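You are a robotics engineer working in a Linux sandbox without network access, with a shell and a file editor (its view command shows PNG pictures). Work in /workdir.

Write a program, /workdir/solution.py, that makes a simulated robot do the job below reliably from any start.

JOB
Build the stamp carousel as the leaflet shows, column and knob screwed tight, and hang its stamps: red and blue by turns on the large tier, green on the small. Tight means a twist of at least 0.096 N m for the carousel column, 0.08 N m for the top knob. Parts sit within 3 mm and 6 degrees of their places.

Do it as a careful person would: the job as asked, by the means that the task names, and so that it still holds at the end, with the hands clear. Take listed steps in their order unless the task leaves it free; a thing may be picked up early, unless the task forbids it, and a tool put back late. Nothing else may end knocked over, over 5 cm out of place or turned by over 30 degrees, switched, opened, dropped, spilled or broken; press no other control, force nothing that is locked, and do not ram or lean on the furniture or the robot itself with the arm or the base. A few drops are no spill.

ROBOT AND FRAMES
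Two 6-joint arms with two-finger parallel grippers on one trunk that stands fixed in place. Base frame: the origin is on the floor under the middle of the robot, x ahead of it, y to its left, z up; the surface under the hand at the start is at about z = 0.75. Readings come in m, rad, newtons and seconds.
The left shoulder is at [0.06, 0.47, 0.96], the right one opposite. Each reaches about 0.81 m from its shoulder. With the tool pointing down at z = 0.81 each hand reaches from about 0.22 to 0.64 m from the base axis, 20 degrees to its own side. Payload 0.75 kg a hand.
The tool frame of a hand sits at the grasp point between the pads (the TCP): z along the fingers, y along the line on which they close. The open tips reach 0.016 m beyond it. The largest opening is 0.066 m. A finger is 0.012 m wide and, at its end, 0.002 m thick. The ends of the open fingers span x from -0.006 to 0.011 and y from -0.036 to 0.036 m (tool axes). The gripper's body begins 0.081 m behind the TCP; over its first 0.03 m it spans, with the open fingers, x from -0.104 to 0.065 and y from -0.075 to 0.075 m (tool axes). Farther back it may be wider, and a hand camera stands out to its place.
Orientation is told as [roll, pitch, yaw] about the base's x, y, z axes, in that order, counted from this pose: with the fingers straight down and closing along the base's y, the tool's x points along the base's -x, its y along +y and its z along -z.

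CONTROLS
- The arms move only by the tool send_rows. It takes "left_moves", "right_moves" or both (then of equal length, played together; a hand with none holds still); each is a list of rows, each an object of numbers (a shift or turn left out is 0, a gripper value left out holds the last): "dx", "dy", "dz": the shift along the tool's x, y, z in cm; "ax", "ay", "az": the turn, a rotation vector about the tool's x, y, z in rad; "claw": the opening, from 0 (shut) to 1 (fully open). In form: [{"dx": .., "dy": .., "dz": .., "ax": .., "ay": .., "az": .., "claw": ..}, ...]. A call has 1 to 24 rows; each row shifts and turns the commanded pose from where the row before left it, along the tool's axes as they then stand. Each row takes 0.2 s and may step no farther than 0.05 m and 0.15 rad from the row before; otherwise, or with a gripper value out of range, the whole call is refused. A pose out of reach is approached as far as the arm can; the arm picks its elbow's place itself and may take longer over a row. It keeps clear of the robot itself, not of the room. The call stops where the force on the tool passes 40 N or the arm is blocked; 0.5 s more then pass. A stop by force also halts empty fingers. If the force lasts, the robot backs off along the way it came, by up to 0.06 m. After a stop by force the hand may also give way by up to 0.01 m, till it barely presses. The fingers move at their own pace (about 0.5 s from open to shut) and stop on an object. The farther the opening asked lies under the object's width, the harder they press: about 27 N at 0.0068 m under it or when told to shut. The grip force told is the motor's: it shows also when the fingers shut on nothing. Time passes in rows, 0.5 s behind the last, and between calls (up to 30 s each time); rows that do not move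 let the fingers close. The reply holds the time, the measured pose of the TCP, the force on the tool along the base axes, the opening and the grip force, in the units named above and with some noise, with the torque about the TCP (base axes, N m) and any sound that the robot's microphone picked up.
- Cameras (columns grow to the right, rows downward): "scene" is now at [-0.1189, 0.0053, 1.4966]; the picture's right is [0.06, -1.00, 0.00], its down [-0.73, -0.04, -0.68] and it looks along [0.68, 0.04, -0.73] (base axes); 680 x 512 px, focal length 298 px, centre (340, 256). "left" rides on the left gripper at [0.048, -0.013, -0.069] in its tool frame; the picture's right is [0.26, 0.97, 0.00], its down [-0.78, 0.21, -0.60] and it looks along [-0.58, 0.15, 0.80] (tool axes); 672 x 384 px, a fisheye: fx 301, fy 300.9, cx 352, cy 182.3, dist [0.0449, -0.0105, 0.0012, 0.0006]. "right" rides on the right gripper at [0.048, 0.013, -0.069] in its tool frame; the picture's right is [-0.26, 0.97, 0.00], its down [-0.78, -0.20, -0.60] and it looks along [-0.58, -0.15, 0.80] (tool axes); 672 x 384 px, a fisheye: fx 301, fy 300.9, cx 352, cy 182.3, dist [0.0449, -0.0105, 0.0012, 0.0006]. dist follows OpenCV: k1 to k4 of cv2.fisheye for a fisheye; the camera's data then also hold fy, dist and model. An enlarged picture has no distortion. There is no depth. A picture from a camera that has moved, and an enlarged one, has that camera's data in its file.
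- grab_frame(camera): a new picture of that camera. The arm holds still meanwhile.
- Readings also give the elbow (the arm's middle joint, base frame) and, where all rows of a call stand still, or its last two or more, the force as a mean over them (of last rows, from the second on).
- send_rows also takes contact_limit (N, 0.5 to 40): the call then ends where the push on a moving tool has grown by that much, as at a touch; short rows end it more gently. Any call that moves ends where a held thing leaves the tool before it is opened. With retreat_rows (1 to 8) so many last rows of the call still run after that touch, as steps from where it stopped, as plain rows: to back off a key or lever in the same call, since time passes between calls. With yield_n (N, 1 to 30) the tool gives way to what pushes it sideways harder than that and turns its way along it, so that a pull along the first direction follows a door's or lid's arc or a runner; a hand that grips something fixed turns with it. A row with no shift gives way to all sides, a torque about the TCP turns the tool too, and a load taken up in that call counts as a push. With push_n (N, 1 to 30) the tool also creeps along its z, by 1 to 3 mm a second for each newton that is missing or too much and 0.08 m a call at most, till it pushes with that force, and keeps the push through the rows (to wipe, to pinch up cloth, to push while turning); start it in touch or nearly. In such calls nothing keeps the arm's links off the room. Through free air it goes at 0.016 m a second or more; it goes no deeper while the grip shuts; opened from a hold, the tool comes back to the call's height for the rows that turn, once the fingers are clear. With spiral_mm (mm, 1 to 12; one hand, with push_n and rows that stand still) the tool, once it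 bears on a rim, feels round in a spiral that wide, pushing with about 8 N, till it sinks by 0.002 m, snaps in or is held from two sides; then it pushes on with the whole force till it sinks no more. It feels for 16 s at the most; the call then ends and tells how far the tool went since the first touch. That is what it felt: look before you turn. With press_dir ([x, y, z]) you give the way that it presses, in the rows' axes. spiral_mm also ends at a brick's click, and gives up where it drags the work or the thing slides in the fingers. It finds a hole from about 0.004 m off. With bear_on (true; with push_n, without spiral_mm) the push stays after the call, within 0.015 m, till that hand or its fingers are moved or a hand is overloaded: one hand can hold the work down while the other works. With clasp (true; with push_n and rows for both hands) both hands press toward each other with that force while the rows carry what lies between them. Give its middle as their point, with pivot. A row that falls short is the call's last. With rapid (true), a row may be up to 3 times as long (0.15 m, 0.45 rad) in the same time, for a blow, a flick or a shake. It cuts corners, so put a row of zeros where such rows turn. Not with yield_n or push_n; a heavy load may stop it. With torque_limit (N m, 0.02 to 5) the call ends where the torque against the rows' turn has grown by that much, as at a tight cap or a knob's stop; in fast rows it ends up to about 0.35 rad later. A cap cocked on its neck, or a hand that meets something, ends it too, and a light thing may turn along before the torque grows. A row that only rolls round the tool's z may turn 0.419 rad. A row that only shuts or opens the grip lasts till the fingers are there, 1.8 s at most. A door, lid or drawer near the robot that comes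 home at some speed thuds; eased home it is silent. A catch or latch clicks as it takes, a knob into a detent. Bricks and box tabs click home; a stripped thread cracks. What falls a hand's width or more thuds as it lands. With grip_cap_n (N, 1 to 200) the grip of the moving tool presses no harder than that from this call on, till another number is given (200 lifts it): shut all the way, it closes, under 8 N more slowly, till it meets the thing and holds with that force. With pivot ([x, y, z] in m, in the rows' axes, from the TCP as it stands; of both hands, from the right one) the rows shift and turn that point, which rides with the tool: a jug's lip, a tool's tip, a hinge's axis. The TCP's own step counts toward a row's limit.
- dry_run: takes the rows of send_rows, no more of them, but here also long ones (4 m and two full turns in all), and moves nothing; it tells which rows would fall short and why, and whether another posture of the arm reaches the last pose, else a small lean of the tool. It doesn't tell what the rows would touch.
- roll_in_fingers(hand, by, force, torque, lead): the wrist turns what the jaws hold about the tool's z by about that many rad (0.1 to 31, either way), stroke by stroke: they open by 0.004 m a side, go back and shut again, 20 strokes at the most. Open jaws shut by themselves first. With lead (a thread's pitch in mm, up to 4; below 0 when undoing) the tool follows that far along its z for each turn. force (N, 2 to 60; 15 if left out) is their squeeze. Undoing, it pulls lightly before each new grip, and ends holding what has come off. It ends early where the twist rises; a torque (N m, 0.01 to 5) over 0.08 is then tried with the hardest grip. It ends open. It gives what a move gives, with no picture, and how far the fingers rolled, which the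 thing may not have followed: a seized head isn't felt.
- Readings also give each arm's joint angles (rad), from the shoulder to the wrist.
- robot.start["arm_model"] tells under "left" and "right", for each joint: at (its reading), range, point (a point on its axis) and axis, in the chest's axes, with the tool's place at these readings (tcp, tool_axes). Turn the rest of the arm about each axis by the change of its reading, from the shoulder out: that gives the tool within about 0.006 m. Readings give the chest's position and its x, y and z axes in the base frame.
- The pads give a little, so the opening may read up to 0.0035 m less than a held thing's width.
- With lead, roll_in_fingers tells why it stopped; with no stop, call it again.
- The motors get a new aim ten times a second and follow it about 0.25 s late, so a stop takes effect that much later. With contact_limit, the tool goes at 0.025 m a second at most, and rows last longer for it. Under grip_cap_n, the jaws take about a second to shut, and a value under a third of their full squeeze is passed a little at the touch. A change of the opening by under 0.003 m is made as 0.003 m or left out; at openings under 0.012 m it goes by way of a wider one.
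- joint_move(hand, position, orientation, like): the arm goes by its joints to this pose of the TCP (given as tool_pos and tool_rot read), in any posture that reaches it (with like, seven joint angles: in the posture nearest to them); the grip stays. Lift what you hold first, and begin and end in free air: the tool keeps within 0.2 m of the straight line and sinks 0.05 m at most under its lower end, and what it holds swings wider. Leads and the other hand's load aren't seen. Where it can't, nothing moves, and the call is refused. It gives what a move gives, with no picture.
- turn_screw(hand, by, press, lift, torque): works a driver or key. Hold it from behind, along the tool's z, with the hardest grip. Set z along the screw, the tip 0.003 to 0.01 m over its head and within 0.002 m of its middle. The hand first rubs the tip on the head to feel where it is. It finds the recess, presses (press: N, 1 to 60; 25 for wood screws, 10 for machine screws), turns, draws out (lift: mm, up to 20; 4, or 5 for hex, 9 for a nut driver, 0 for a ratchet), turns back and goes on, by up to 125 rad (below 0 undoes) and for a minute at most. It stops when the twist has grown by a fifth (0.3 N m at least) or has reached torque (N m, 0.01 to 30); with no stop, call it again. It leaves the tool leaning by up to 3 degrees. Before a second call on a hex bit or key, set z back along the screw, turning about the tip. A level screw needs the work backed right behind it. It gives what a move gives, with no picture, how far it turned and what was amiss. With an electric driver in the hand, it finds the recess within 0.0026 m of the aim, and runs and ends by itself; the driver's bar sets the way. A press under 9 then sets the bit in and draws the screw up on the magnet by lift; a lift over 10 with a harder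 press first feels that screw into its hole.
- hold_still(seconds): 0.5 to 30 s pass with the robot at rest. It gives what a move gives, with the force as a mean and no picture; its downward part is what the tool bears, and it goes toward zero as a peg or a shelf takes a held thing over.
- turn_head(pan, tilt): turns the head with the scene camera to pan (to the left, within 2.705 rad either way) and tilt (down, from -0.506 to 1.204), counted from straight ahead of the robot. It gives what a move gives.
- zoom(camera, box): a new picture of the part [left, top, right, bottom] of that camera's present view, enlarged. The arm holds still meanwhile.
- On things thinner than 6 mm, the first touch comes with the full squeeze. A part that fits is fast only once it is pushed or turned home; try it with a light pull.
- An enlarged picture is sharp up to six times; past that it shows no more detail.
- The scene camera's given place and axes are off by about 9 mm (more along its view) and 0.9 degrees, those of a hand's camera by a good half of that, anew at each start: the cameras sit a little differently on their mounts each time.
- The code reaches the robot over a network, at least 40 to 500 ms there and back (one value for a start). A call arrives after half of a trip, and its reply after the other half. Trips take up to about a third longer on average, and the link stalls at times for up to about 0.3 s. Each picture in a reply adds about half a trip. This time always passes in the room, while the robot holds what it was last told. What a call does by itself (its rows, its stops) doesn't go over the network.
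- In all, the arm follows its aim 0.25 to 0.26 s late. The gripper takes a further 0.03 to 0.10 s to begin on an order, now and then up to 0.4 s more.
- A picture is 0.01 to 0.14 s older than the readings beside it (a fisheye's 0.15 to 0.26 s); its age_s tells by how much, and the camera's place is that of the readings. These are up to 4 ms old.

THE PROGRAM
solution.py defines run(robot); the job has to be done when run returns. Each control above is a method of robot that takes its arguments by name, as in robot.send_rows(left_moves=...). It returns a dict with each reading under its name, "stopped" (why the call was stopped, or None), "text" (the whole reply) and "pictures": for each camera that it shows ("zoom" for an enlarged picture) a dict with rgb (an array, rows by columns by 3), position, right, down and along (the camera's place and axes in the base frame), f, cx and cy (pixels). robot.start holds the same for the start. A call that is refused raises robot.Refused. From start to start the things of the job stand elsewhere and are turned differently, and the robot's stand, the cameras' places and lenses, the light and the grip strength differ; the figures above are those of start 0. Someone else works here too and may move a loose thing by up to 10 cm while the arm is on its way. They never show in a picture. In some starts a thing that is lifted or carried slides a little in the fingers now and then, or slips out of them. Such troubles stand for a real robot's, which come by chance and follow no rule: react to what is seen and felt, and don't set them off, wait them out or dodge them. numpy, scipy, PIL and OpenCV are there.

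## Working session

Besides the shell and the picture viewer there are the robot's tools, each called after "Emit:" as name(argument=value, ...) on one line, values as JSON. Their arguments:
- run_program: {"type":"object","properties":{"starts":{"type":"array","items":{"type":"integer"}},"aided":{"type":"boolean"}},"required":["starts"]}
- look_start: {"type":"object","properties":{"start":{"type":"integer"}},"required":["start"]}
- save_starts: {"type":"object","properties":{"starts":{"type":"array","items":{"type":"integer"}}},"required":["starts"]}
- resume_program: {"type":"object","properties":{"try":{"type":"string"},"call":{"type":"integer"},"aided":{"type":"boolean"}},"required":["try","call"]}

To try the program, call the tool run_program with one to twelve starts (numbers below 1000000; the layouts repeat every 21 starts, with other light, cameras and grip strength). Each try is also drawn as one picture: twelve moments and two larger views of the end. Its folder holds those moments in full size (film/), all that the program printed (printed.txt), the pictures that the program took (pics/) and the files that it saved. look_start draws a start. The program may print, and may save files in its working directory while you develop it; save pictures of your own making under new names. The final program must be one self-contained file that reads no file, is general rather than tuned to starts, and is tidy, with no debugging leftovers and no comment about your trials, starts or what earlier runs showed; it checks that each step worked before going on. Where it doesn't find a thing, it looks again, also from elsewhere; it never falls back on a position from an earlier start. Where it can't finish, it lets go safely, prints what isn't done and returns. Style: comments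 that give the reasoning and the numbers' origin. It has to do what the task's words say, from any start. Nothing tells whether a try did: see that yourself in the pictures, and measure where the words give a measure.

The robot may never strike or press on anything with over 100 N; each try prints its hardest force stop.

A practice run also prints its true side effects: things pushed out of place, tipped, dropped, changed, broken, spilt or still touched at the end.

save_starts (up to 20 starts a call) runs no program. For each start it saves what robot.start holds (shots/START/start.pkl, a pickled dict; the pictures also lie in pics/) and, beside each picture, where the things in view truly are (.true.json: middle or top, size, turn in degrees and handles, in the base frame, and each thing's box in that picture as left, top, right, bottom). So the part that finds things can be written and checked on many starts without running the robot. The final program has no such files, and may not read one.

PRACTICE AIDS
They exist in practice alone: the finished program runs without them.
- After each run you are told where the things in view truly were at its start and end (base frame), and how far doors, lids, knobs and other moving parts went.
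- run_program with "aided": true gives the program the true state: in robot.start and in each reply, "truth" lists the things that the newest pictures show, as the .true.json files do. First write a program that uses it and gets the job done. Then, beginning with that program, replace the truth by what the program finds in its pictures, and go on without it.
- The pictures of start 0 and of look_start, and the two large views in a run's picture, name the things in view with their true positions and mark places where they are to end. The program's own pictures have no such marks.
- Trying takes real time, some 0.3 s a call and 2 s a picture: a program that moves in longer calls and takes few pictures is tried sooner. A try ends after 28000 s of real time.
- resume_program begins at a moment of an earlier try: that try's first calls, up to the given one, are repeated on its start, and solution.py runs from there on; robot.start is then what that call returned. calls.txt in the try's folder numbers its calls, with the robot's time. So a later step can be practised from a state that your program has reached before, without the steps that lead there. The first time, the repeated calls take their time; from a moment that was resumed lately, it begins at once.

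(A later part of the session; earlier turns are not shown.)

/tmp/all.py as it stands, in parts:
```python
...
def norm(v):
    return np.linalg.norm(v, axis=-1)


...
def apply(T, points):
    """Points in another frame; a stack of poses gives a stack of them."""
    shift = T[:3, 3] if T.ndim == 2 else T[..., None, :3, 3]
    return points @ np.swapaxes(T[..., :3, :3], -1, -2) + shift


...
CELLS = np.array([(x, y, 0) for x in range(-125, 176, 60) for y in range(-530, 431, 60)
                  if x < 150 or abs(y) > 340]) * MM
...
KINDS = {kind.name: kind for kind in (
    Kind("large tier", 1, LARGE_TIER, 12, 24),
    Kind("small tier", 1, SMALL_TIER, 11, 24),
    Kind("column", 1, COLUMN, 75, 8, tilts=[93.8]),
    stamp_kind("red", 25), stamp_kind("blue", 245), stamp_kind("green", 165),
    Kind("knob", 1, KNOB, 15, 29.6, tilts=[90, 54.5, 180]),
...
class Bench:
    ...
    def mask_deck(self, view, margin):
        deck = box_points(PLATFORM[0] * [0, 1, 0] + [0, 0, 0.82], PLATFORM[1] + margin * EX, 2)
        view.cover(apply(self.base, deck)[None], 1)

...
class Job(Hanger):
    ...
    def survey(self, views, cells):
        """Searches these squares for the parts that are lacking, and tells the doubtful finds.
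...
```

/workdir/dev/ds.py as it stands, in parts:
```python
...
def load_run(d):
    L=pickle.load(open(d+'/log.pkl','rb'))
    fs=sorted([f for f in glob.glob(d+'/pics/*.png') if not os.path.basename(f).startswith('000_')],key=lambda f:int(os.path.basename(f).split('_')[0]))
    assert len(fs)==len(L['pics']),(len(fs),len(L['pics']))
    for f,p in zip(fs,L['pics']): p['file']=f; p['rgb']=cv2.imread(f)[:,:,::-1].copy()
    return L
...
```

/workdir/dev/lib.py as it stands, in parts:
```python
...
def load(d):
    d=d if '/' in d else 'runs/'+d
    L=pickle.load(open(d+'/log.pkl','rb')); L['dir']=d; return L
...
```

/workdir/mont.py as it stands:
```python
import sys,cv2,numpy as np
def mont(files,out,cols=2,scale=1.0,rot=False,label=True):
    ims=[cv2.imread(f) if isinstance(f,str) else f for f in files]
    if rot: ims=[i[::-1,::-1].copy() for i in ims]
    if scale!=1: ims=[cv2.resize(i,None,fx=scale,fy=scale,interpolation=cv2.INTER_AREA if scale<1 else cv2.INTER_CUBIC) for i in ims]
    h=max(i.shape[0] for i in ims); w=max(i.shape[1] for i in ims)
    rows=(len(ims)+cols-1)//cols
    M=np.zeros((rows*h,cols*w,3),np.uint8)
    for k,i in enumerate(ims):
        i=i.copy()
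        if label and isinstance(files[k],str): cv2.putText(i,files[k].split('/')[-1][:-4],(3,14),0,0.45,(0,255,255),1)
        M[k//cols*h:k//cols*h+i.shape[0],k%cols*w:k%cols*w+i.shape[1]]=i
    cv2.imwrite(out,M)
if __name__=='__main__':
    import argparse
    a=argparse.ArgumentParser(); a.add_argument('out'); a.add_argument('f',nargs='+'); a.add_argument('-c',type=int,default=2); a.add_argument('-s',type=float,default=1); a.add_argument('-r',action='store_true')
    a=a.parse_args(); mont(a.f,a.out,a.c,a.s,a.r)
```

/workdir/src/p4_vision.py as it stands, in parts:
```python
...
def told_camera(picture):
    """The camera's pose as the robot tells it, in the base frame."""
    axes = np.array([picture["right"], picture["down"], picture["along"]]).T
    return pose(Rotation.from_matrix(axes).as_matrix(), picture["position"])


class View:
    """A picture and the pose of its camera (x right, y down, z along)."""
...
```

```bash
cd /workdir && cat src/p9b_stamps.py src/p9c_job.py
```

```text
# --------------------------------------------------------------------------------------
# The stamps. One hangs by its head in a fork; the tiers spin, which brings each fork to hand.
# --------------------------------------------------------------------------------------
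RED, BLUE, GREEN = (KINDS[colour + " stamp"] for colour in ("red", "blue", "green"))
FORK_RADIUS = {LARGE_TIER: 70 * MM, SMALL_TIER: 44 * MM}
HANG = -44 * MM         # a hung stamp's foot over its tier's: the plate, less foot and neck
# The way into a fork, outward and upward from the seat: from 18 mm before its tips, over the
# lips on them, to the slot's end, and down to just over the plate.
WAY_IN = np.array([(35, 0, 8), (-1, 0, 8), (-1, 0, 1)]) * MM


def fork_at(tier, angle):
    """The pose of a stamp in a fork at this angle on the tier; its x points outward."""
    return tier.pose @ pose(turn(angle * EZ)) @ pose(t=(FORK_RADIUS[tier.kind.shape], 0, HANG))


class Hanger(Builder):
    def tier_for(self, kind):
        """The tier that takes a kind of stamp; until it is on the stand, an imagined one."""
        level = 4 if kind is GREEN else 2
        if level < len(self.stack):
            return self.stack[level]
        return Part(STACK[level].kind, self.on_axis(STACK[level].seat)[0])

    def free_forks(self, kind):
        """The forks that may take a kind of stamp: red and blue go by turns."""
        tier = self.tier_for(kind)
        return [k for k in range(round(2 * np.pi / tier.kind.shape.period))
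                if all(k != j and (kind is GREEN or ((k - j) % 2 == 0) == (stamp.kind is kind))
                       for j, stamp in tier.stamps.items())]

    def green_offset(self):
        """The least turn of the small tier that brings the greens in line with the reds, as the
        leaflet's view from above has them."""
        red = next(part for part in self.fitted if part.kind is RED)
        return wrap(bearing(red.pose[:3, 0]) - bearing(self.tier_for(GREEN).pose[:3, 0]), np.pi / 2)

    # ---- turning the tiers

    @staticmethod
    def move_tier(tier, T):
        tier.pose = T
        for k, stamp in tier.stamps.items():
            stamp.pose = fork_at(tier, k * tier.kind.shape.period)

    def sight_tier(self, tier, view, doubt):
        """Refits how a tier is turned, to within that many rad. Tells the shift between where this
        camera sees it and where it is taken to be."""
        inward = inv(tier.pose)
        laden = Shape(tier.kind.shape, *[Placed(STAMP, inward @ stamp.pose)
                                         for stamp in tier.stamps.values()])
        fit = locate(laden, tier.pose, self.screened(view, tier, *tier.stamps.values()),
                     spread([1.5 * MM * EX, 1.5 * MM * EY, 0.55 * MM * EZ], [doubt / 2.5 * EZ]),
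                     tier.pose[:3, 3])
        show(tier.kind.name, view, laden, fit)  # dev
        note("resting", name=tier.kind.name, was=tier.pose, now=fit.pose, score=fit.score, seen=fit.seen)  # dev
        if fit.score < SEEN or fit.seen < 0.1:
            raise Trouble(f"the {tier.kind.name} isn't to be seen")
        self.move_tier(tier, pose(fit.pose[:3, :3], tier.pose[:3, 3]))
        return (fit.pose - tier.pose)[:3, 3]

    def portrait(self):
        """The carousel from the scene camera, but for what the busy arm hides."""
        view = self.scene(apply(self.stand, box_points((-0.095, -0.095, 0), (0.095, 0.095, 0.16), 1)))
        if self.busy:
            view.fingers = self.busy.body()
        return view

    def sight_tiers(self, view):
        for tier in self.stack:
            if tier.kind.shape in FORK_RADIUS:
                self.sight_tier(tier, view, tier.kind.shape.period / 2)

    def pushes(self, arm, tier, angle):
        """Runs of tool poses that turn a tier by an angle: the shut fingers dip between two forks,
        outside the stamps' heads, and push one of them along."""
        period = tier.kind.shape.period
        radius = FORK_RADIUS[tier.kind.shape] + 10 * MM
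        touch = 17 * MM / radius                # half a fork and half the fingers
        facing = bearing(self.stand[:3, 3] - apply(self.base, arm.chain.shoulder))
        runs = []
        for fork in bearing(tier.pose[:3, 0]) + np.arange(0, 2 * np.pi - 0.1, period):
            first = fork - np.sign(angle) * min(period / 2, touch + 0.2)
            last = fork - np.sign(angle) * touch + angle
            back = last - np.sign(angle) * 0.08
            angles = np.r_[first, np.linspace(first, last, 7), back, back]
            places = tier.pose[:3, 3] + np.c_[radius * np.cos(angles), radius * np.sin(angles),
                                              np.r_[0.03, [-0.003] * 8, 0.03]]
            for lean in (0.35, 0.6, 0.8):
                for follows in (1, 0.5):
                    yaws = facing + follows * np.unwrap(wrap(angles + np.pi - facing))
                    runs.append([pose(tool_axes(yaw, lean), place) @ pose(t=-PAD)
                                 for place, yaw in zip(places, yaws)])
        return np.array(runs)

    def turn_tier(self, tier, angle):
        """Turns a tier by this angle, or by as much of it as one push does. The small tier rides
        on the large one, so the hand keeps out of all the room that it sweeps."""
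        obstacles = self.obstacles(tier, *tier.stamps.values())
        if tier.kind.shape is LARGE_TIER:
            obstacles = Rods.join([obstacles, Rods(CAROUSEL.rows[1:]).at(self.stand)])
        for share in (1, 0.7, 0.45, 0.25):
            by = share * np.clip(angle, -2.4, 2.4)
            for arm in sorted(self.arms, key=lambda arm: arm is not self.busy):
                runs = self.pushes(arm, tier, by)
                cost, k = self.best_run(arm, runs, 0, obstacles)
                if cost < 2:
                    self.use(arm)
                    run = runs[k]
                    self.travel(arm, run[0], self.obstacles(), gap=0)
                    arc = [blend(a, b, share) for a, b in zip(run[1:7], run[2:8]) for share in (0, 0.5)]
                    arm.follow((arm.line(arm.tool, run[1]), SLOW),
                               (arm.model.angles(np.array([*arc, run[7]])), SLOW / 2),
                               (arm.line(run[7], run[8]), SLOW), (arm.line(run[8], run[9]), SLOW))
                    for upper in self.stack[self.stack.index(tier):]:
                        self.move_tier(upper, upper.pose @ pose(turn(by * EZ)))
                    note("say", text=f"pushed {tier.kind.name} by {by:.2f} of {angle:.2f} with {arm.name} cost {cost:.2f}")  # dev
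                    return self.sight_tiers(self.portrait())
        raise Trouble(f"neither hand can turn the {tier.kind.name}")

    # ---- hanging

    def facing(self, arm, tier):
        """The angle on a tier that points at an arm's shoulder."""
        return bearing(apply(inv(tier.pose) @ self.base, arm.chain.shoulder))

    def entry(self, arm, hold, tier, angle):
        """The cost of hanging a stamp in a fork at this angle, and the tool's poses on the way."""
        fork = fork_at(tier, angle)
        runs = shifted(fork, WAY_IN @ fork[:3, :3].T) @ SPINS[:, None] @ inv(hold)
        cost, k = self.best_run(arm, runs, RED.width + LOOSE_GRIP,
                                self.obstacles(tier, *tier.stamps.values(), *self.loose))
        return cost, runs[k]

    def way_in(self, kind, arm, hold):
        if kind.shape is not STAMP:
            return super().way_in(kind, arm, hold)
        tier = self.tier_for(kind)
        return self.entry(arm, hold, tier, self.facing(arm, tier))

    def fetch_fork(self, kind, arm, hold):
        """Turns a stamp's tier till a fork for it is handy; tells the fork and the way into it."""
        tier = self.tier_for(kind)
        period = tier.kind.shape.period
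        for _ in range(6):
            facing = self.facing(arm, tier)
            fork = min(self.free_forks(kind), key=lambda k: abs(wrap(k * period - facing)))
            aside = wrap(facing - fork * period)
            cost, run = self.entry(arm, hold, tier, fork * period)
            note("say", text=f"fork {fork} aside {aside:.2f} cost {cost:.2f}")  # dev
            if abs(aside) < 1.1 and cost < self.way_in(kind, arm, hold)[0] + 0.6:
                return fork, run
            self.turn_tier(tier, aside)
        raise Trouble(f"the {tier.kind.name} doesn't turn")

    def fit_hung(self, stamp, view, shift):
        """Fits a stamp that should be in its fork, or farther out in the slot."""
        x, y = stamp.pose[:3, :2].T
        fit = locate(STAMP, shifted(stamp.pose, shift), self.screened(view, stamp),
                     spread([4 * MM * x, 0.5 * MM * y, 0.4 * MM * EZ], [0.02 * x, 0.02 * y]),
                     apply(stamp.pose, -HANG * EZ))
        show("hung", view, STAMP, fit)  # dev
        note("resting", name=stamp.kind.name, was=shifted(stamp.pose, shift), now=fit.pose, score=fit.score, seen=fit.seen)  # dev
        return fit

    def hang(self, kind):
        plan = self.prepare(kind)
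        arm, stamp, tier = plan.arm, plan.part, self.tier_for(kind)
        fork, run = self.fetch_fork(kind, arm, plan.hold)
        angle = fork * tier.kind.shape.period
        self.pick(plan)
        self.carry(arm, stamp, run[0])
        view = self.close_up(arm)
        self.find_held(arm, stamp, view)
        shift = self.sight_tier(tier, view, 0.2)
        seat, hold = shifted(fork_at(tier, angle), shift), stamp.hold
        way = [nearest_spin(stamp.pose, T) @ inv(hold) for T in shifted(seat, WAY_IN @ seat[:3, :3].T)]
        arm.move(way[0])
        arm.settle(way[0])
        self.loose.remove(stamp)
        for _ in range(3):
            arm.move(way[1], pace=SLOW / 2)
            if norm(arm.miss(way[1])) > 1.2 * MM:
                arm.move(way[1])
            arm.move(way[2])
            note("say", text=f"in fork, miss {(arm.miss(way[2]) * 1e3).round(1)}")  # dev
            arm.grip(kind.width + LOOSE_GRIP)
            arm.move(arm.tool @ pose(t=-0.035 * EZ))
            view, stamp.pose, stamp.hold = self.close_up(arm), fork_at(tier, angle), None
            tier.stamps[fork] = stamp
            shift = self.sight_tier(tier, view, 0.2)
            fit = self.fit_hung(stamp, view, shift)
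            if fit.score < SEEN:
                del tier.stamps[fork]
                self.lose(stamp, "doesn't hang in its fork")
            # It has to be within 3 mm of its seat, and the picture tells that to about 1 mm.
            out = (apply(fit.pose, -HANG * EZ) - apply(stamp.pose, -HANG * EZ) - shift) @ seat[:3, 0]
            note("say", text=f"out {out * 1e3:.1f}")  # dev
            if out < 2 * MM:
                return
            arm.move(shifted(way[2], (out + MM) * seat[:3, 0] - MM * EZ))
            arm.grip(0)
            way = shifted(np.array(way), -MM * seat[:3, 0])
        raise Trouble(f"the {kind.name} doesn't go home in its fork")


# --------------------------------------------------------------------------------------
# The job as a whole: taking stock of what is where, and going on from there after a mishap.
# --------------------------------------------------------------------------------------
MISHAPS = 5             # so many in a row with no step done, and the job is given up
LAST_TURN = 0.04        # rad by which the greens may be out of line; 6 degrees would do


def credit(part):
    """How far a doubtful find is believed: straight edges often pass for a lying rod or tube."""
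    return part.score - 0.1 * (not part.upright)


class Job(Hanger):
    def __init__(self, robot):
        super().__init__(robot)
        self.mirages = []                       # doubtful finds that have had their try

    def lacking(self, kind):
        return kind.count - sum(part.kind is kind for part in self.loose + self.fitted)

    def missing(self):
        return [kind for kind in KINDS.values() if self.lacking(kind) > 0]

    def accept(self, part):
        """Takes a find for a loose part, if one is lacking and no other stands there."""
        if self.lacking(part.kind) > 0 and self.obstacles().distance(part.middle + 6 * MM * EZ) > 4 * MM:
            note("say", text=f"found {part.kind.name} {(part.middle * 1e3).round()} {part.score:.2f} {'' if part.upright else 'lying'}")  # dev
            self.loose.append(part)
        return part in self.loose

    def survey(self, views, cells):
        """Searches these squares for the parts that are lacking, and tells the doubtful finds.
        Distinct kinds come first and are masked, so that plain ones aren't seen in them."""
        def mask(solid):
            for view in views:
                view.cover(solid.corners(16), 2)

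        for view in views:
            view.screens = Rods([])
            view.discount(BOARD, np.eye(4))
        for solid in [BASE.solid.at(self.stand)] + [part.solid for part in self.loose + self.fitted]:
            mask(solid)
        doubts = []
        for posture in (0, 1):
            for kind in self.missing():
                for rest in kind.rests[posture:posture + 1]:
                    for fit in search(kind, rest, views, cells, 40):
                        part = Part(kind, fit.pose, merit(fit))
                        if part.score > (0.6 if kind.hue else SURE) and self.accept(part):
                            mask(part.solid)
                        elif part.score > SEEN:
                            doubts.append(part)
        return doubts

    def lookouts(self):
        """Poses for a look with a hand camera: the arm, the pose, and what share of each searched
        square it has in sight."""
        marks = CELLS[:, None] + np.array([(1, 1, 0), (1, -1, 0), (-1, 1, 0), (-1, -1, 0)]) * 0.022
        marks[..., 2] = ground(marks) + 0.01
        places = [np.array([x, y, z]) for x in (-0.15, -0.05, 0.05) for y in np.arange(-5, 5) * 0.1
                  for z in (0.13, 0.22)]
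        obstacles, found = self.obstacles(), []
        for arm in self.arms:
            shoulder = apply(self.base, arm.chain.shoulder)
            q = arm.model.angles(np.array([pose(tool_axes(bearing(place - shoulder) + yaw, lean), place)
                                           for place in places for yaw in (-0.9, 0, 0.9)
                                           for lean in (-0.3, 0.1)]))
            q = q[arm.model.ease(q) > 0.15]
            view = View(arm.lens, arm.model.mount())
            view.fingers = Fingers(np.eye(4), OPEN)
            for T in arm.model.tool(q[self.clearance(arm, q, OPEN, obstacles) > 0.03]):
                local = apply(inv(T), marks.reshape(-1, 3))
                seen = view.sees(local) & (norm(local - view.eye) < 0.36)
                seen[seen] = ~obstacles.hides(marks.reshape(-1, 3)[seen], apply(T, view.eye), 0)
                found.append((arm, T, seen.reshape(-1, 4).mean(1)))
        return found

    def look_around(self, doubts):
        """Searches with the hand cameras, first where a part was lost or may be, then everywhere.
        If that finds nothing sure, the best doubtful finds are tried."""
        worth = 1 + 20.0 * (norm((CELLS - self.lost_at)[:, :2]) < 0.12)
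        for kind in self.missing():
            for part in sorted((part for part in doubts if part.kind is kind), key=credit)[-2:]:
                worth[norm(CELLS - part.middle).argmin()] += 100 * credit(part)
        lookouts = self.lookouts()
        for _ in range(min(10, len(lookouts))):
            gains = [shares @ worth * (1 if arm is self.busy else 0.7) for arm, _, shares in lookouts]
            arm, T, shares = lookouts.pop(np.argmax(gains))
            self.use(arm)
            self.travel(arm, T, self.obstacles(), gap=OPEN, margin=0.03)
            note("say", text=f"lookout {arm.name} {(T[:3, 3] * 1e3).round()} cells {(shares > 0).sum()} for {[k.name for k in self.missing()]}")  # dev
            doubts += self.survey([self.close_up(arm)], CELLS[shares > 0])
            worth *= 1 - 0.8 * shares
            if not self.missing():
                return
        for part in sorted(doubts, key=credit, reverse=True):
            if credit(part) > 0.55 and all(norm(part.middle - spot) > 0.015 for spot in self.mirages):
                self.mirages += [part.middle] * self.accept(part)

    def review_forks(self, view):
        """Goes by what the picture shows in the forks, where it is plain."""
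        for kind in (RED, BLUE, GREEN):
            tier = self.tier_for(kind)
            shift = self.sight_tier(tier, view, 0.1)
            for k in [k for k, stamp in tier.stamps.items() if stamp.kind is kind] + self.free_forks(kind):
                stamp = tier.stamps.get(k) or Part(kind, fork_at(tier, k * tier.kind.shape.period))
                if k in tier.stamps or self.lacking(kind):
                    fit = self.fit_hung(stamp, view, shift)
                    coloured = kind.colours(view, fit.pose)
                    if coloured and fit.score > SEEN + 0.05:
                        tier.stamps[k] = stamp
                    elif not coloured and fit.score < SEEN and fit.seen > 0.6:
                        tier.stamps.pop(k, None)

    def review(self):
        """Looks the carousel over. A part that slipped from the fingers may well be in its place."""
        view = self.portrait()
        fit = self.fit_stand(view, 0.03)
        if fit.score > SEEN and norm((fit.pose - self.stand)[:2, 3]) > 4 * MM:
            self.move_stand(fit.pose)
        self.sight_tiers(view)
        if len(self.stack) == len(STACK):
            return self.review_forks(view)
        step = STACK[len(self.stack)]
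        if self.lacking(step.kind):
            part = Part(step.kind, self.on_axis(step.seat)[0])
            part.pose[2, 3] += (step.tip - ENTRY - step.seat) / 2 * part.slack
            if self.sight_seat(part, view):
                self.stack.append(part)

    def take_stock(self):
        """With both arms parked: finds out anew where everything is."""
        views = self.overview(0.004)
        for part in list(self.loose):
            view = self.screened(clearest(views, part.middle), part)
            fit = align(part.kind.shape, part.pose, [view], RESTING, 3 * MM)
            if fit.seen > 0.5 and (fit.score < SEEN or not part.kind.colours(view, fit.pose)):
                note("say", text=f"gone {part.kind.name} {(part.middle * 1e3).round()} {fit.score:.2f}")  # dev
                self.loose.remove(part)
        doubts = self.survey(views, CELLS)
        self.review()
        try:
            self.unseen = max([-1] + [kind.shape.height for kind in self.missing()])
            for arm in self.arms[::-1]:
                if not arm.calibrated:
                    self.use(arm)
                    self.calibrate(arm)
            if self.missing():
                self.look_around(doubts)
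        finally:
            self.unseen = -1

    def clear_hands(self):
        """Puts down what a hand may still hold, and parks it."""
        arm = self.busy
        for part in [part for part in self.loose if part.hold is not None]:
            part.pose, self.lost_at = arm.tool @ part.hold, arm.tool[:3, 3]
            try:
                if arm.gap < 3 * MM:
                    raise Trouble(f"the {part.kind.name} has slipped out")
                self.set_down(arm, part, sum(self.free_spots(part), []))
            except Trouble:
                self.loose.remove(part)
        if arm:
            if arm.reply[arm.name + "_grip_force"] > 5 and arm.gap > 3 * MM:
                arm.grip(min(arm.gap + LOOSE_GRIP, OPEN))
            self.withdraw(arm)
            self.park(arm)
            self.busy = None

    def start_afresh(self):
        self.clear_hands()
        for arm in self.arms[::-1]:
            arm.anchor(self.parking(arm))
        if not any(arm.calibrated for arm in self.arms):
            self.find_board()
        self.take_stock()

    def undone(self):
        """What the leaflet still asks for, in its order."""
        steps = [f"tighten the {part.kind.name}" for part in self.stack if part.slack]
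        steps += [f"fit the {step.kind.name}" for step in STACK[len(self.stack):]]
        for kind in (RED, BLUE, GREEN):
            steps += [f"hang a {kind.name}"] * (kind.count - sum(p.kind is kind for p in self.fitted))
        if not steps and abs(self.green_offset()) > LAST_TURN:
            steps.append("turn the greens in line with the reds")
        return steps

    def step(self):
        if len(self.stack) < len(STACK) or self.stack[-1].slack:
            return self.build()
        for kind in (RED, BLUE, GREEN):
            if sum(part.kind is kind for part in self.fitted) < kind.count:
                return self.hang(kind)
        self.turn_tier(self.tier_for(GREEN), self.green_offset())

    def work(self):
        """Goes through the leaflet. After a mishap, and once more at the end, it takes stock."""
        mishaps, fewest, in_doubt = 0, np.inf, True
        in_doubt = not STATE  # dev
        while mishaps < MISHAPS:
            try:
                if in_doubt:
                    self.start_afresh()
                    checkpoint(self, f"stock{COUNT['call']}")  # dev
                    if not self.undone():
                        return
                self.step()
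                checkpoint(self, f"step{len(self.fitted)}" + "s" * (bool(self.stack) and self.stack[-1].slack))  # dev
                if len(self.fitted) >= STOP: return  # dev
                in_doubt = not self.undone()
                if len(self.undone()) < fewest:
                    mishaps, fewest, self.tried = 0, len(self.undone()), []
                mishaps += len(self.undone()) <= 1 and not in_doubt
            except Exception as why:            # whatever it was, the hands have to be got clear
                note("say", text="TROUBLE " + repr(why) + str([x.split(', in ')[1] for x in traceback.format_exc().split('\n') if ', in ' in x][1:]))  # dev
                if not isinstance(why, Trouble): note("crash", text=traceback.format_exc())  # dev
                print(f"Mishap: {why}.")
                mishaps, in_doubt = mishaps + 1, True
        with suppress(Exception):
            self.clear_hands()


def run(robot):
    job = Job(robot)
    if STATE: job = restore(robot, STATE, Job)  # dev
    job.work()
    undone = job.undone()
    print("Not done: " + "; ".join(undone) + "." if undone else "The carousel is built and hung.")
```

```bash
cd /workdir && cat src/z_dev.py build.py dev/lib.py dev/r.py dev/plan_all.py dev/ed.py dev/ds.py; ls dev runs
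```

```text
# ---- development hooks (left out of the final program)
import pickle, time, traceback, os
LOG = []; COUNT = dict(call=0, pic=0, t=0.0, show=0); T0 = time.time()
def note(tag, **kw):
    LOG.append(dict(tag=tag, call=COUNT['call'], pic=COUNT['pic'], t=COUNT['t'], real=time.time() - T0, **pickle.loads(pickle.dumps(kw))))
def show(tag, view, shape, fit, size=360):
    P, uv, _ = view.trace(shape, fit.pose, 3); uv = uv[view.sees(P)]
    note('fit', what=tag, pose=fit.pose, score=fit.score, seen=fit.seen, camera=view.camera, n=COUNT['show'])
    if not len(uv): uv = np.array([[0, 0], view.size])
    c = (uv.min(0) + uv.max(0)) / 2; s = size / ((uv.max(0) - uv.min(0)).max() * 1.25 + 20)
    M = np.array([[s, 0, size / 2 - s * c[0]], [0, s, size / 2 - s * c[1]]])
    im = cv2.warpAffine((255 * (view.rgb[:, :, ::-1] / 255.) ** 0.7).astype(np.uint8), M, (size, size), flags=cv2.INTER_CUBIC)
    for p in uv @ M[:, :2].T + M[:, 2]: cv2.circle(im, (int(round(p[0])), int(round(p[1]))), 1, (255, 0, 255), -1)
    cv2.putText(im, f"{COUNT['show']} c{COUNT['call']} {tag} {fit.score:.2f} {fit.seen:.2f}", (3, 14), 0, 0.45, (0, 255, 255))
    SHOWN.append(cv2.imencode('.jpg', im, [1, 85])[1]); COUNT['show'] += 1
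SHOWN = []
class Logged:
    def __init__(s, robot): s._r = robot; s.start = robot.start; s.Refused = robot.Refused
    def __getattr__(s, name):
        def call(**kw):
            r = getattr(s._r, name)(**kw); COUNT['call'] += 1; COUNT['pic'] += len(r.get('pictures') or {}); COUNT['t'] = r.get('t', COUNT['t'])
            note('call', name=name, kw=kw, reply={k: (v if k != 'pictures' else {c: {a: b for a, b in p.items() if a != 'rgb'} for c, p in v.items()}) for k, v in r.items()})
            return r
        return call
def logged(main):
    def run(robot):
        proxy = Logged(robot)
        try: main(proxy)
        except Exception: tb = traceback.format_exc(); note('crash', text=tb); print(tb.strip().split('\n')[-1], [x.split(', in ')[1] for x in tb.split('\n') if ', in ' in x][2:])
        finally:
            start = {k: (v if k != 'pictures' else {c: {a: b for a, b in p.items() if a != 'rgb'} for c, p in v.items()}) for k, v in proxy.start.items()}
            pickle.dump(dict(log=LOG, shown=SHOWN, start=start), open('log.pkl', 'wb'))
    return run
def checkpoint(b, label):
    pack = lambda p: dict(name=p.kind.name, pose=p.pose, score=p.score, slack=p.slack, stamps={k: pack(s) for k, s in p.stamps.items()})
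    note('state', label=label, state=dict(base=b.base, stand=b.stand, loose=[pack(p) for p in b.loose], stack=[pack(p) for p in b.stack], busy=b.busy and b.busy.name,
         arms=[dict(aim=a.aim, errors=a.model.errors, sightings=a.model.sightings, tips=a.model.tips_seen, reply={k: v for k, v in a.reply.items() if k != 'pictures'}) for a in b.arms]))
def restore(robot, blob, cls):
    import base64, zlib
    d = pickle.loads(zlib.decompress(base64.b64decode(blob))) if isinstance(blob, str) else blob
    start, s = d['start'], d['state']
    for c, p in start['pictures'].items(): p['rgb'] = np.zeros((512, 680, 3) if c == 'scene' else (384, 672, 3), np.uint8)
    robot.start = start
    b = cls(robot); b.base, b.stand = s['base'], s['stand']
    def unpack(x):
        p = Part(KINDS[x['name']], x['pose'], x['score']); p.slack = x['slack']; p.stamps = {k: unpack(y) for k, y in x['stamps'].items()}; return p
    if 'fitted' in s:
        old = lambda ps, x, slack: dict(name=x[0], pose=x[1], score=x[2], slack=slack and x[0] in ('column', 'knob'), stamps={k: old(ps, ps[i], False) for k, i in x[4].items()})
        s['loose'], s['stack'] = [old(s['loose'], x, True) for x in s['loose']], [old(s['fitted'], x, False) for x in s['fitted'][:7]]
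    b.loose, b.stack = [unpack(x) for x in s['loose']], [unpack(x) for x in s['stack']]
    for a, x in zip(b.arms, s['arms']):
        a.aim, a.model.errors, a.model.sightings, a.model.tips_seen, a.model.base = x['aim'], x['errors'], x['sightings'], x['tips'], b.base
        a.take(x['reply']); a.calibrated = True
        if len(a.model.errors) < 23: a.model.errors = np.r_[a.model.errors, 0, 0, 0]; a.model.fit()
        if a.name == s['busy']: b.busy = a
    return b
STATE, STOP = None, 99
def where(arm, part, tag):
    P = arm.tool @ part.hold; r = arm.reply
    note('where', what=tag, p=P[:3, 3] * 1000, axis=P[:3, 2], f=r[arm.name + '_force'], tq=r[arm.name + '_ft_torque'], gap=arm.gap, q=arm.q, text=r['text'], stopped=r['stopped'])
def peek(b, z0=0.0, z1=0.2, r=0.05):
    v = b.scene(box_points((-r, -r, z0), (r, r, z1), 1)); im = v.rgb[:, :, ::-1].copy()
    cv2.putText(im, f"{COUNT['show']} c{COUNT['call']}", (3, 14), 0, 0.45, (0, 255, 255))
    SHOWN.append(cv2.imencode('.jpg', cv2.resize(im, (478, 360), interpolation=cv2.INTER_AREA)[:, 59:419], [1, 85])[1]); note('fit', what='peek', score=0, seen=0, n=COUNT['show']); COUNT['show'] += 1
"""build.py [experiment.py] [run:label] | final"""
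import sys,glob,re,pickle,base64,zlib
src=''.join(open(f).read() for f in sorted(glob.glob('/workdir/src/p*.py')))
if sys.argv[1:]==['final']: src=''.join(l for l in src.splitlines(True) if not l.rstrip().endswith('# dev'))
else:
    src+=open('/workdir/src/z_dev.py').read()
    for f in sys.argv[1:]:
        if ':' in f:
            d,label=f.split(':'); L=pickle.load(open(f'/workdir/runs/{d}/log.pkl','rb'))
            s=[l for l in L['log'] if l['tag']=='state' and l['label']==label][-1]; print('resume',d,'call',s['call'])
            src+='\nSTATE = %r\n'%base64.b64encode(zlib.compress(pickle.dumps(dict(start=L['start'],state=s['state'])))).decode()
        else: src+='\n'+open(f).read()
    src+='\nrun = logged(run)\n'
open('/workdir/solution.py','w').write(src); compile(src,'solution.py','exec')
import sys,os,pickle,glob,json,time
os.environ.setdefault('OMP_NUM_THREADS','1'); os.environ.setdefault('OPENBLAS_NUM_THREADS','1')
sys.path.insert(0,'/workdir/dev'); sys.path.insert(0,'/workdir')
_SRC="".join(open(f).read() for f in sorted(glob.glob("/workdir/src/p*.py")))+open("/workdir/src/z_dev.py").read(); open("/tmp/all.py","w").write(_SRC); exec(compile(_SRC,"/tmp/all.py","exec"))
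from ds import load_run
from mont import mont
np.set_printoptions(precision=2,suppress=True,linewidth=220)
def canvas(v,scale=1): return cv2.resize((255*(v.rgb[:,:,::-1]/255.)**0.7).astype(np.uint8),None,fx=scale,fy=scale,interpolation=cv2.INTER_CUBIC)
def paint(im,v,shape,T,scale=1,col=(255,0,255),spacing=3,text=None):
    P,uv,_=v.trace(shape,T,spacing); uv=uv[v.sees(P)]
    for p in (uv+.5)*scale-.5: cv2.circle(im,(int(round(p[0])),int(round(p[1]))),int(scale>1),col,-1)
    if text and len(uv): cv2.putText(im,text,(int(uv[:,0].max()*scale),int(uv[:,1].min()*scale)+8),0,0.4,col)
    return im
def crop(v,shape,T,size=400,pad=15,col=(255,0,255),text=None):
    P,uv,_=v.trace(shape,T,3); ok=v.sees(P); c=(uv.min(0)+uv.max(0))/2; w=(uv.max(0)-uv.min(0)).max()+2*pad; s=size/w
    M=np.array([[s,0,size/2-s*c[0]],[0,s,size/2-s*c[1]]]); im=cv2.warpAffine(canvas(v),M,(size,size),flags=cv2.INTER_CUBIC)
    for p in uv[ok]@M[:,:2].T+M[:,2]: cv2.circle(im,(int(round(p[0])),int(round(p[1]))),1 if size>300 else 0,col,-1)
    if text: cv2.putText(im,text,(3,14),0,0.45,(0,255,255))
    return im
def load(d):
    d=d if '/' in d else 'runs/'+d
    L=pickle.load(open(d+'/log.pkl','rb')); L['dir']=d; return L
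def tagged(L,tag): return [l for l in L['log'] if l['tag']==tag]
def shown(L,idx,out='/tmp/a.png',cols=4,scale=1): mont([cv2.imdecode(L['shown'][i],1) for i in idx],out,cols,scale)
def picfiles(L):
    f=sorted([f for f in glob.glob(L['dir']+'/pics/*.png') if not os.path.basename(f).startswith('000_')],key=lambda f:int(os.path.basename(f).split('_')[0]))
    return f[len(f)-tagged(L,'call')[-1]['pic']:]
def hand_view(L,call):
    l=[l for l in tagged(L,'look') if l['call']==call][0]; v=view_of(L,call); v.fingers=Fingers(l["tool"],l["gap"]); return v,l['tool']
def view_of(L,call,camera=None):
    """the View of the picture taken by that call (1-based), with the camera pose that the program used"""
    c=[l for l in L['log'] if l['tag']=='call' and l['call']==call][0]; p=dict(list(c['reply']['pictures'].values())[0]); p['rgb']=cv2.imread(picfiles(L)[c['pic']-1])[:,:,::-1].copy()
    return View(p,camera if camera is not None else [l for l in tagged(L,'look') if l['call']==call][0]['camera'])
import copy
def job_at(L,label=None):
    class R: pass
    S=[s for s in tagged(L,'state') if label in (None,s['label'])]
    return restore(R(),copy.deepcopy(dict(start=L['start'],state=S[0 if label is None else -1]['state'])),Job)
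"""r.py RUN [first last]: summary of a run's log + montage of shown fits in /tmp/a.png"""
exec(open('/workdir/dev/lib.py').read())
L=load(sys.argv[1]); c0=int(sys.argv[2]) if len(sys.argv)>2 else 0; c1=int(sys.argv[3]) if len(sys.argv)>3 else 10**6
np.set_printoptions(precision=1,suppress=True,linewidth=220)
idx=[]
for l in L['log']:
    if not c0<=l['call']<=c1: continue
    if l['tag']=='sink' and l['radius']<.002 and l['miss'][2]>-.003 and 'V' not in os.environ: continue
    t=l['tag']; h=f"c{l['call']} t{l['t']:.0f}"
    if t=='fit' and l['what'] not in('board','fingers'): idx.append(l['n'])
    if t in('resting','held'):
        k=KINDS[l['name'].replace(' SLID','')]; g=k.grip*EZ
        print(h,t,l['name'],f"{l['score']:.2f} {l['seen']:.2f}",'grip',apply(l['now'],g)*1e3,'d',(apply(l['now'],g)-apply(l['was'],g))*1e3,'rot',np.degrees(twist_between(l['was'],l['now'])[3:]))
    elif t=='stack': print(h,t,f"{l['score']:.2f} {l['seen']:.2f}",l['now'][:3,3]*1e3)
    elif t=='gripped': print(h,t,l['name'],f"gap {l['gap']*1e3:.1f}",'miss',l['miss']*1e3)
    elif t=='where': print(h,l['what'],l['p'],'tilt',np.degrees(l['axis'][:2]),'f',np.array(l['f']),'tq',l['tq'],f"gap {l['gap']*1e3:.1f}",l['stopped'] or '',' | '.join(x for x in l['text'].split('\n') if not x.startswith(('t:','left_','right_','chest','head pan','left joints','right joints'))))
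    elif t=='sink': print(h,f"sink {l['drop']*1e3:.0f} r{l['radius']*1e3:.1f}",l['miss']*1e3)
    elif t=='plan': print(h,'plan',l['name'],l['arm'],f"{l['cost']:.1f}",'' if l['hold'] is None else f"lean {np.degrees(np.arctan2(-l['hold'][0,2],-l['hold'][2,2])):.0f}")
    elif t=='state': print(h,'STATE',l['label'])
    elif t=='crash': print(h,l['text'][-90:].strip())
    elif t=='say': print(h,l['text'])
idx=idx[-24:]
if idx: shown(L,idx,cols=min(4,len(idx)) if len(idx)<=12 else 6,scale=1 if len(idx)<=12 else 0.75)
"""whole job on the stand-in for stored layouts"""
exec(open('/workdir/dev/lib.py').read()); exec(open('/workdir/dev/fake.py').read())
blind(); SAG*=0; FRICTION*=0
_sw=Builder.sweep
def sweep(s,arm,*a):
    _sw(s,arm,*a); shut=arm.gap<.03
    if shut and len(s.stack)==7: s.turned=getattr(s,'turned',0)+a[2]-a[1]; return .2*(s.turned>36)
    return .2*shut
Builder.sweep=sweep
Builder.check_seat=Builder.sight_stand=Hanger.sight_tiers=Hanger.portrait=lambda *a,**k:None
Hanger.sight_tier=lambda s,t,v,d:np.zeros(3)
Hands.clasp=lambda s,arm,part,w:arm.grip(0)
_miss=Arm.miss
Arm.miss=lambda arm,T:_miss(arm,T)*[1,1,0]
locate=lambda shape,T,*a,**k:Fit(T,1,1,None)
def layout(n):
    d=pickle.load(open(f'dev/lay{n}.pkl','rb')); F=Fake(pickle.load(open(f'shots/{n}/start.pkl','rb'))); b=Job(F); b.base=d['base']
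    for a in b.arms: a.model.base=b.base; a.anchor(b.parking(a))
    for k,T,s in d['parts']:
        if k=='column': T=pose(t=(.111,.313,0))
        if k=='sleeve' and n in(12,14): T=pose(t=(.135,.38,-.012))
        if k=='sleeve' and n==3: T=shifted(T,[0,.002,0])
        b.loose.append(Part(KINDS[k],T,s))
    def width(name):
        a=[a for a in b.arms if a.name==name][0]; p=apply(a.chain.tool(a.q),PAD); p=apply(b.base,p)
        return min([(q.solid.distance(p),q.kind.width) for q in b.loose+b.fitted if q.solid.distance(p)<.003],default=(0,0))[1]
    F.width=width; return F,b
def play(F,b,n=''):
    out=[]; t0=time.time()
    try:
        while b.undone():
            LOG.clear(); t=F.t; b.step(); b.tried=[]
            s=''
            for l in LOG:
                if l['tag']=='plan': s+=f" {l['name'][:3]}:"+(f"{l['arm'][0]}{np.degrees(np.arctan2(-l['hold'][0,2],-l['hold'][2,2])):.0f}({l['cost']:.1f})" if l['arm'] else 'NONE')
                if l['tag']=='say' and l['text'].startswith('pushed'): s+=' p'+l['text'].split('with ')[1][0]
                if l['tag']=='say' and l['text'].startswith(('reloc','turning')): s+=' ['+l['text']+']'
            out.append(s+f' {F.t-t:.0f}s')
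    except Trouble as e: out.append(f' TROUBLE {e} '+str([x.split(', in ')[1] for x in traceback.format_exc().split('\n') if ', in ' in x][1:]))
    print(n,f'{F.t:.0f}s {F.calls} calls cpu {time.time()-t0:.0f}:',','.join(out),flush=True)
if __name__=='__main__':
  for n in map(int,sys.argv[1:]): play(*layout(n),n)
def sub(f,a,b):
    f='/workdir/src/'+f if '/' not in f else f
    s=open(f).read(); assert s.count(a)==1,(f,s.count(a),a); open(f,'w').write(s.replace(a,b))
def between(f,a,b,new):
    """replace from the start of a up to the start of b (b=None: to the end)"""
    f='/workdir/src/'+f if '/' not in f else f
    s=open(f).read(); assert s.count(a)==1,(f,s.count(a),a); i=s.index(a); j=len(s) if b is None else s.index(b,i+1)
    open(f,'w').write(s[:i]+new+s[j:])
import json,pickle,glob,cv2,numpy as np,os
def load_run(d):
    L=pickle.load(open(d+'/log.pkl','rb'))
    fs=sorted([f for f in glob.glob(d+'/pics/*.png') if not os.path.basename(f).startswith('000_')],key=lambda f:int(os.path.basename(f).split('_')[0]))
    assert len(fs)==len(L['pics']),(len(fs),len(L['pics']))
    for f,p in zip(fs,L['pics']): p['file']=f; p['rgb']=cv2.imread(f)[:,:,::-1].copy()
    return L
def proj(p,P):
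    d=np.asarray(P)-p['position']; x,y,z=d@p['right'],d@p['down'],d@p['along']
    if p.get('model')=='fisheye':
        r=np.hypot(x,y); th=np.arctan2(r,z); k=p['dist']; td=th*(1+k[0]*th**2+k[1]*th**4+k[2]*th**6+k[3]*th**8)
        return np.stack([p['cx']+p['f']*td*x/r,p['cy']+p['fy']*td*y/r],-1)
    return np.stack([p['cx']+p['f']*x/z,p['cy']+p['f']*y/z],-1)
def ortho(pics,z=0.762,res=0.002,xr=(0.15,0.75),yr=(-0.5,0.8)):
    xs=np.arange(xr[1],xr[0],-res); ys=np.arange(yr[1],yr[0],-res)
    G=np.stack(list(np.meshgrid(xs,ys,indexing='ij'))+[np.full((len(xs),len(ys)),z)],-1)
    out=np.zeros(G.shape,np.uint8)
    for p in pics:
        uv=proj(p,G).astype(np.float32); h,w=p['rgb'].shape[:2]
        m=(uv[...,0]>0)&(uv[...,0]<w-1)&(uv[...,1]>0)&(uv[...,1]<h-1)
        out[m]=cv2.remap(p['rgb'],uv[...,0],uv[...,1],cv2.INTER_LINEAR)[m]
    return out
dev:
common.py
dry.py
ds.py
ed.py
fake.py
kin0.py
lay0.pkl
lay12.pkl
lay14.pkl
lay16.pkl
lay19.pkl
lay2.pkl
lay3.pkl
lay5.pkl
lay7.pkl
lay9.pkl
lib.py
m_board.py
m_board2.py
m_board3.py
m_finger.py
m_kin.py
m_kin2.py
m_parts.py
m_parts2.py
m_tier.py
m_tier2.py
m_tier3.py
mk_layouts.py
plan_all.py
r.py
stop.py
t_survey.py
top.py
v0.py
x1.py
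x2.py
x3.py
x4.py
x5.py
x6.py
x7.py
x8.py
x9.py
x_base.py

runs:
002_start1
003_start0
004_start0
005_start0
005_start12
005_start14
005_start16
005_start19
005_start2
005_start3
005_start5
005_start7
005_start9
006_start0
006_start13
007_start0
007_start1
008_start0
008_start1
009_start13
009_start2
009_start7
010_start0
010_start1
011_start1
012_start1
013_start1
014_start1
015_start1
015_start5
015_start7
016_start1
016_start5
016_start7
017_start1
018_start0
018_start12
018_start2
018_start3
018_start5
018_start7
```

```bash
cd /workdir && cat dev/t_survey.py; echo ------; cat dev/mk_layouts.py; echo -----; cat dev/fake.py; ls runs/005_start3 runs/005_start3/pics shots shots/3 shots/3/pics; ls runs/018_start3 | head; nproc; free -g
```

```text
exec(open('/workdir/dev/lib.py').read())
B=pickle.load(open('/tmp/boards.pkl','rb'))
PLAT=np.array([[(x,y,.833) for x in(0.05,.18) for y in(-.6,.6)]])
TN={'brass bush':'bush','spacer sleeve':'sleeve'}
def views(n):
    L=load_run(f'runs/005_start{n}'); V=[View(p,told_camera(p)) for p in L['pics'][1:]]
    for v in V: v.cover(PLAT+[.016,0,0],1)
    f=align(BOARD,pose(t=B[n][:3,3]),V,spread(np.eye(3)*.015,np.eye(3)*.03),.015); T=inv(f.pose)
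    for v in V: v.camera=T@v.camera; v.covered[:]=0; v.cover(apply(T,PLAT),1); v.cover(BASE.solid.corners(24),1); v.discount(BOARD,np.eye(4))
    tr={}
    for p in L['pics']:
        for t in p['truth']: tr[tuple(t['centre'])]=t
    lt=[t for t in tr.values() if t['name']=='large tier'][0]; O=np.array([lt['centre'][0]+.029,lt['centre'][1]-.25,.762])
    return V,[(TN.get(t['name'],t['name'].replace(' round','')),np.array(t['centre'])-O,t['tilt']) for t in tr.values()]+[('column',np.array([.1135,.3143,.075]),0),('knob',np.array([.112,-.112,.011]),0)],f
if __name__=='__main__':
  for n in map(int,sys.argv[1:]):
    V,tr,f=views(n); print('==',n,round(f.score,2),np.degrees(rotvec(f.pose[:3,:3])))
    for name,k in KINDS.items():
        t=time.time(); mine=[x for x in tr if x[0]==name]; out=[]
        for rest in k.rests[:1+any(x[2]>45 for x in mine)]:
            F=search(k,rest,V,CELLS,10 if 'stamp' in name or 'tier' in name else 20); false=[]
            for f in F:
                c=apply(f.pose,k.middle); d=min(norm(c-x[1]) if (x[2]>45)==(rest[2,2]<.5) else 9 for x in mine)
                if d<.006: out.append(f'{merit(f):.2f}({d*1e3:.1f})'); 
                else: false.append(f'{merit(f):.2f}@{c[0]*1e3:.0f},{c[1]*1e3:.0f}')
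                if d<.006 or merit(f)>.8:
                    for v in V: v.cover(k.shape.solid.at(f.pose).corners(),1)
            out.append('| F '+' '.join(false[:2]))
        v=clearest(V,mine[0][1]); col=v.colour(mine[0][1]+EZ*(k.grip-k.middle[2]))
        if 'stamp' not in name and 'tier' not in name or n==12: print(f'{name:12s}{len(mine)} {time.time()-t:4.1f}s',*out,f' hue {np.degrees(bearing(col)):.0f} {norm(col):.2f}' if k.hue else '')
------
exec(open('/workdir/dev/lib.py').read())
B=pickle.load(open('/tmp/boards.pkl','rb'))
ALL={'large tier':1,'small tier':1,'column':1,'red stamp':4,'blue stamp':4,'green stamp':4,'knob':1,'bush':2,'sleeve':1}
class R: pass
for n in map(int,sys.argv[1:]):
    r=R(); r.start=pickle.load(open(f'shots/{n}/start.pkl','rb')); b=Bench(r)
    L=load_run(f'runs/005_start{n}'); V=[View(p,told_camera(p)) for p in L['pics'][1:]]
    for v in V: b.mask_deck(v,.02)
    f=align(BOARD,pose(t=B[n][:3,3]),V,LOOSE,.015); b.base=inv(f.pose)
    for v in V: v.camera=b.base@v.camera; v.covered[:]=0
    t=time.time(); P=b.survey(V,ALL)
    print(n,len(P),f'{time.time()-t:.0f}s',' '.join(f'{p.kind.name[:3]}{p.score:.2f}'+('L' if p.pose[2,2]<.9 else '') for p in P),flush=True)
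    pickle.dump(dict(base=b.base,parts=[(p.kind.name,p.pose,p.score) for p in P]),open(f'/workdir/dev/lay{n}.pkl','wb'))
-----
"""kinematic stand-in: rows are followed exactly, pictures are blank. exec after lib.py"""
class Fake:
    Refused=RuntimeError
    def __init__(s,start,replies=None):
        s.start=start; s.t=0; s.calls=0; s.T={}; s.gap={}; s.width=lambda name:0; s.floor=lambda name,T:T
        for k,n in enumerate(('left','right')):
            r=replies[k] if replies else start
            s.T[n]=pose(Rotation.from_euler('xyz',r[n+'_tool_rot']).as_matrix()@TOOL_DOWN,r[n+'_tool_pos']); s.gap[n]=r[n+'_finger_gap']
    def reply(s,**more):
        s.calls+=1; r=dict(t=s.t,stopped=None,text='',pictures={})
        for n,T in s.T.items():
            r.update({n+'_tool_pos':T[:3,3].copy(),n+'_tool_rot':Rotation.from_matrix(T[:3,:3]@TOOL_DOWN).as_euler('xyz'),n+'_finger_gap':s.gap[n],n+'_joint angles':[0]*7,n+'_force':[0,0,0],n+'_ft_torque':[0,0,0],n+'_grip_force':0})
        r.update(more); return r
    def send_rows(s,left_moves=None,right_moves=None,**kw):
        for n,rows in (('left',left_moves),('right',right_moves)):
            assert rows is None or 1<=len(rows)<=24
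            for r in rows or []:
                d=np.array([r.get(k,0) for k in('dx','dy','dz')])/100; a=np.array([r.get(k,0) for k in('ax','ay','az')])
                assert np.isfinite(d).all() and norm(d)<=.05 and (norm(a)<=.15 or (norm(a[:2])==0 and norm(a)<=.419)),r
                s.T[n]=s.T[n]@pose(turn(a),d); s.t+=.2
                if 'claw' in r: assert 0<=r['claw']<=1; s.gap[n]=max(r['claw']*OPEN,s.width(n) if r['claw']==0 else 0)
        s.t+=.8; return s.reply()
    def joint_move(s,hand,position,orientation,like=None):
        s.T[hand]=pose(Rotation.from_euler('xyz',orientation).as_matrix()@TOOL_DOWN,position); s.t+=2; return s.reply()
    def hold_still(s,seconds): s.t+=seconds; return s.reply()
def blind():
    global peek,show
    Arm.look=lambda arm: View(arm.lens,arm.model.camera(arm.q))
    Hands.find_resting=Hands.find_held=Builder.sight_stack=lambda *a,**k:None
    peek=show=lambda *a,**k:None
runs/005_start3:
calls.txt
film
film.png
log.pkl
pics
printed.txt
solution.py

runs/005_start3/pics:
000_left.json
000_left.png
000_right.json
000_right.png
000_scene.json
000_scene.png
002_scene.json
002_scene.png
003_zoom.json
003_zoom.png
004_zoom.json
004_zoom.png
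005_zoom.json
005_zoom.png

shots:
0
1
10
11
12
13
14
15
16
17
18
19
2
3
4
5
6
7
8
9

shots/3:
pics
start.pkl

shots/3/pics:
000_left.json
000_left.png
000_left.true.json
000_right.json
000_right.png
000_right.true.json
000_scene.json
000_scene.png
000_scene.true.json
calls.txt
film
film.png
log.pkl
pics
printed.txt
solution.py
2
               total        used        free      shared  buff/cache   available
Mem:               3           0           3           0           0           3
Swap:              0           0           0
```

```bash
cd /workdir && cat > dev/b_survey.py <<'EOF'
"""benchmark: true vs false finds in the stored scene surveys"""
exec(open('/workdir/dev/lib.py').read())
TN={'brass bush':'bush','spacer sleeve':'sleeve'}
class R: pass
def setup(n):
    r=R(); r.start=pickle.load(open(f'shots/{n}/start.pkl','rb')); b=Job(r); b.base=pickle.load(open(f'dev/lay{n}.pkl','rb'))['base']
    for a in b.arms: a.model.base=b.base
    L=load_run(f'runs/005_start{n}'); V=[View(p,b.base@told_camera(p)) for p in L['pics'][1:]]
    for v in V: b.mask_deck(v,.004)
    tr={}
    for p in L['pics']:
        for t in p['truth']: tr[tuple(t['centre'])]=t
    lt=[t for t in tr.values() if t['name']=='large tier'][0]; O=np.array([lt['centre'][0]+.029,lt['centre'][1]-.25,.762])
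    T=[(TN.get(t['name'],t['name'].replace(' round','')),np.array(t['centre'])-O,t['tilt']) for t in tr.values()]+[('column',np.array([.1115,.313,.075]),0),('knob',np.array([.112,-.112,.011]),0)]
    return b,V,T
if __name__=='__main__':
  for n in map(int,sys.argv[1:]):
    b,V,T=setup(n); t0=time.time(); rec=[]
    _search=search
    def search(kind,rest,views,cells,count):
        F=_search(kind,rest,views,cells,count)
        ri=[i for i,r in enumerate(kind.rests) if r is rest][0]
        for f in F:
            c=apply(f.pose,kind.middle); d=min([norm(c-x[1]) for x in T if x[0]==kind.name and (x[2]>45)==(abs(rest[2,2])<.9)]+[9])
            rec.append(dict(n=n,stage=stage,name=kind.name,rest=ri,c=c,d=d,score=f.score,weakest=f.weakest,seen=f.seen,pose=f.pose))
        return F
    stage=0; b.survey(V,CELLS); t1=time.time()
    stage=1
    for k in KINDS.values():
        if k.shape.radius<.02 and k.hue is None:
            for rest in k.rests: search(k,rest,V,CELLS,40)
    search=_search
    pickle.dump(rec,open(f'/tmp/rec{n}.pkl','wb')); print(n,len(b.loose),f'{t1-t0:.0f}s {time.time()-t1:.0f}s',flush=True)
EOF
(python3 dev/b_survey.py 0 2 3 5 7 > /tmp/o1.txt 2>&1 &  python3 dev/b_survey.py 9 12 14 16 19 > /tmp/o2.txt 2>&1; wait); cat /tmp/o1.txt /tmp/o2.txt
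```

```text
0 18 21s 34s
2 18 23s 35s
3 19 17s 35s
5 18 24s 41s
7 18 21s 42s
9 19 12s 35s
12 17 29s 34s
14 17 29s 41s
16 18 23s 36s
19 18 12s 39s
```

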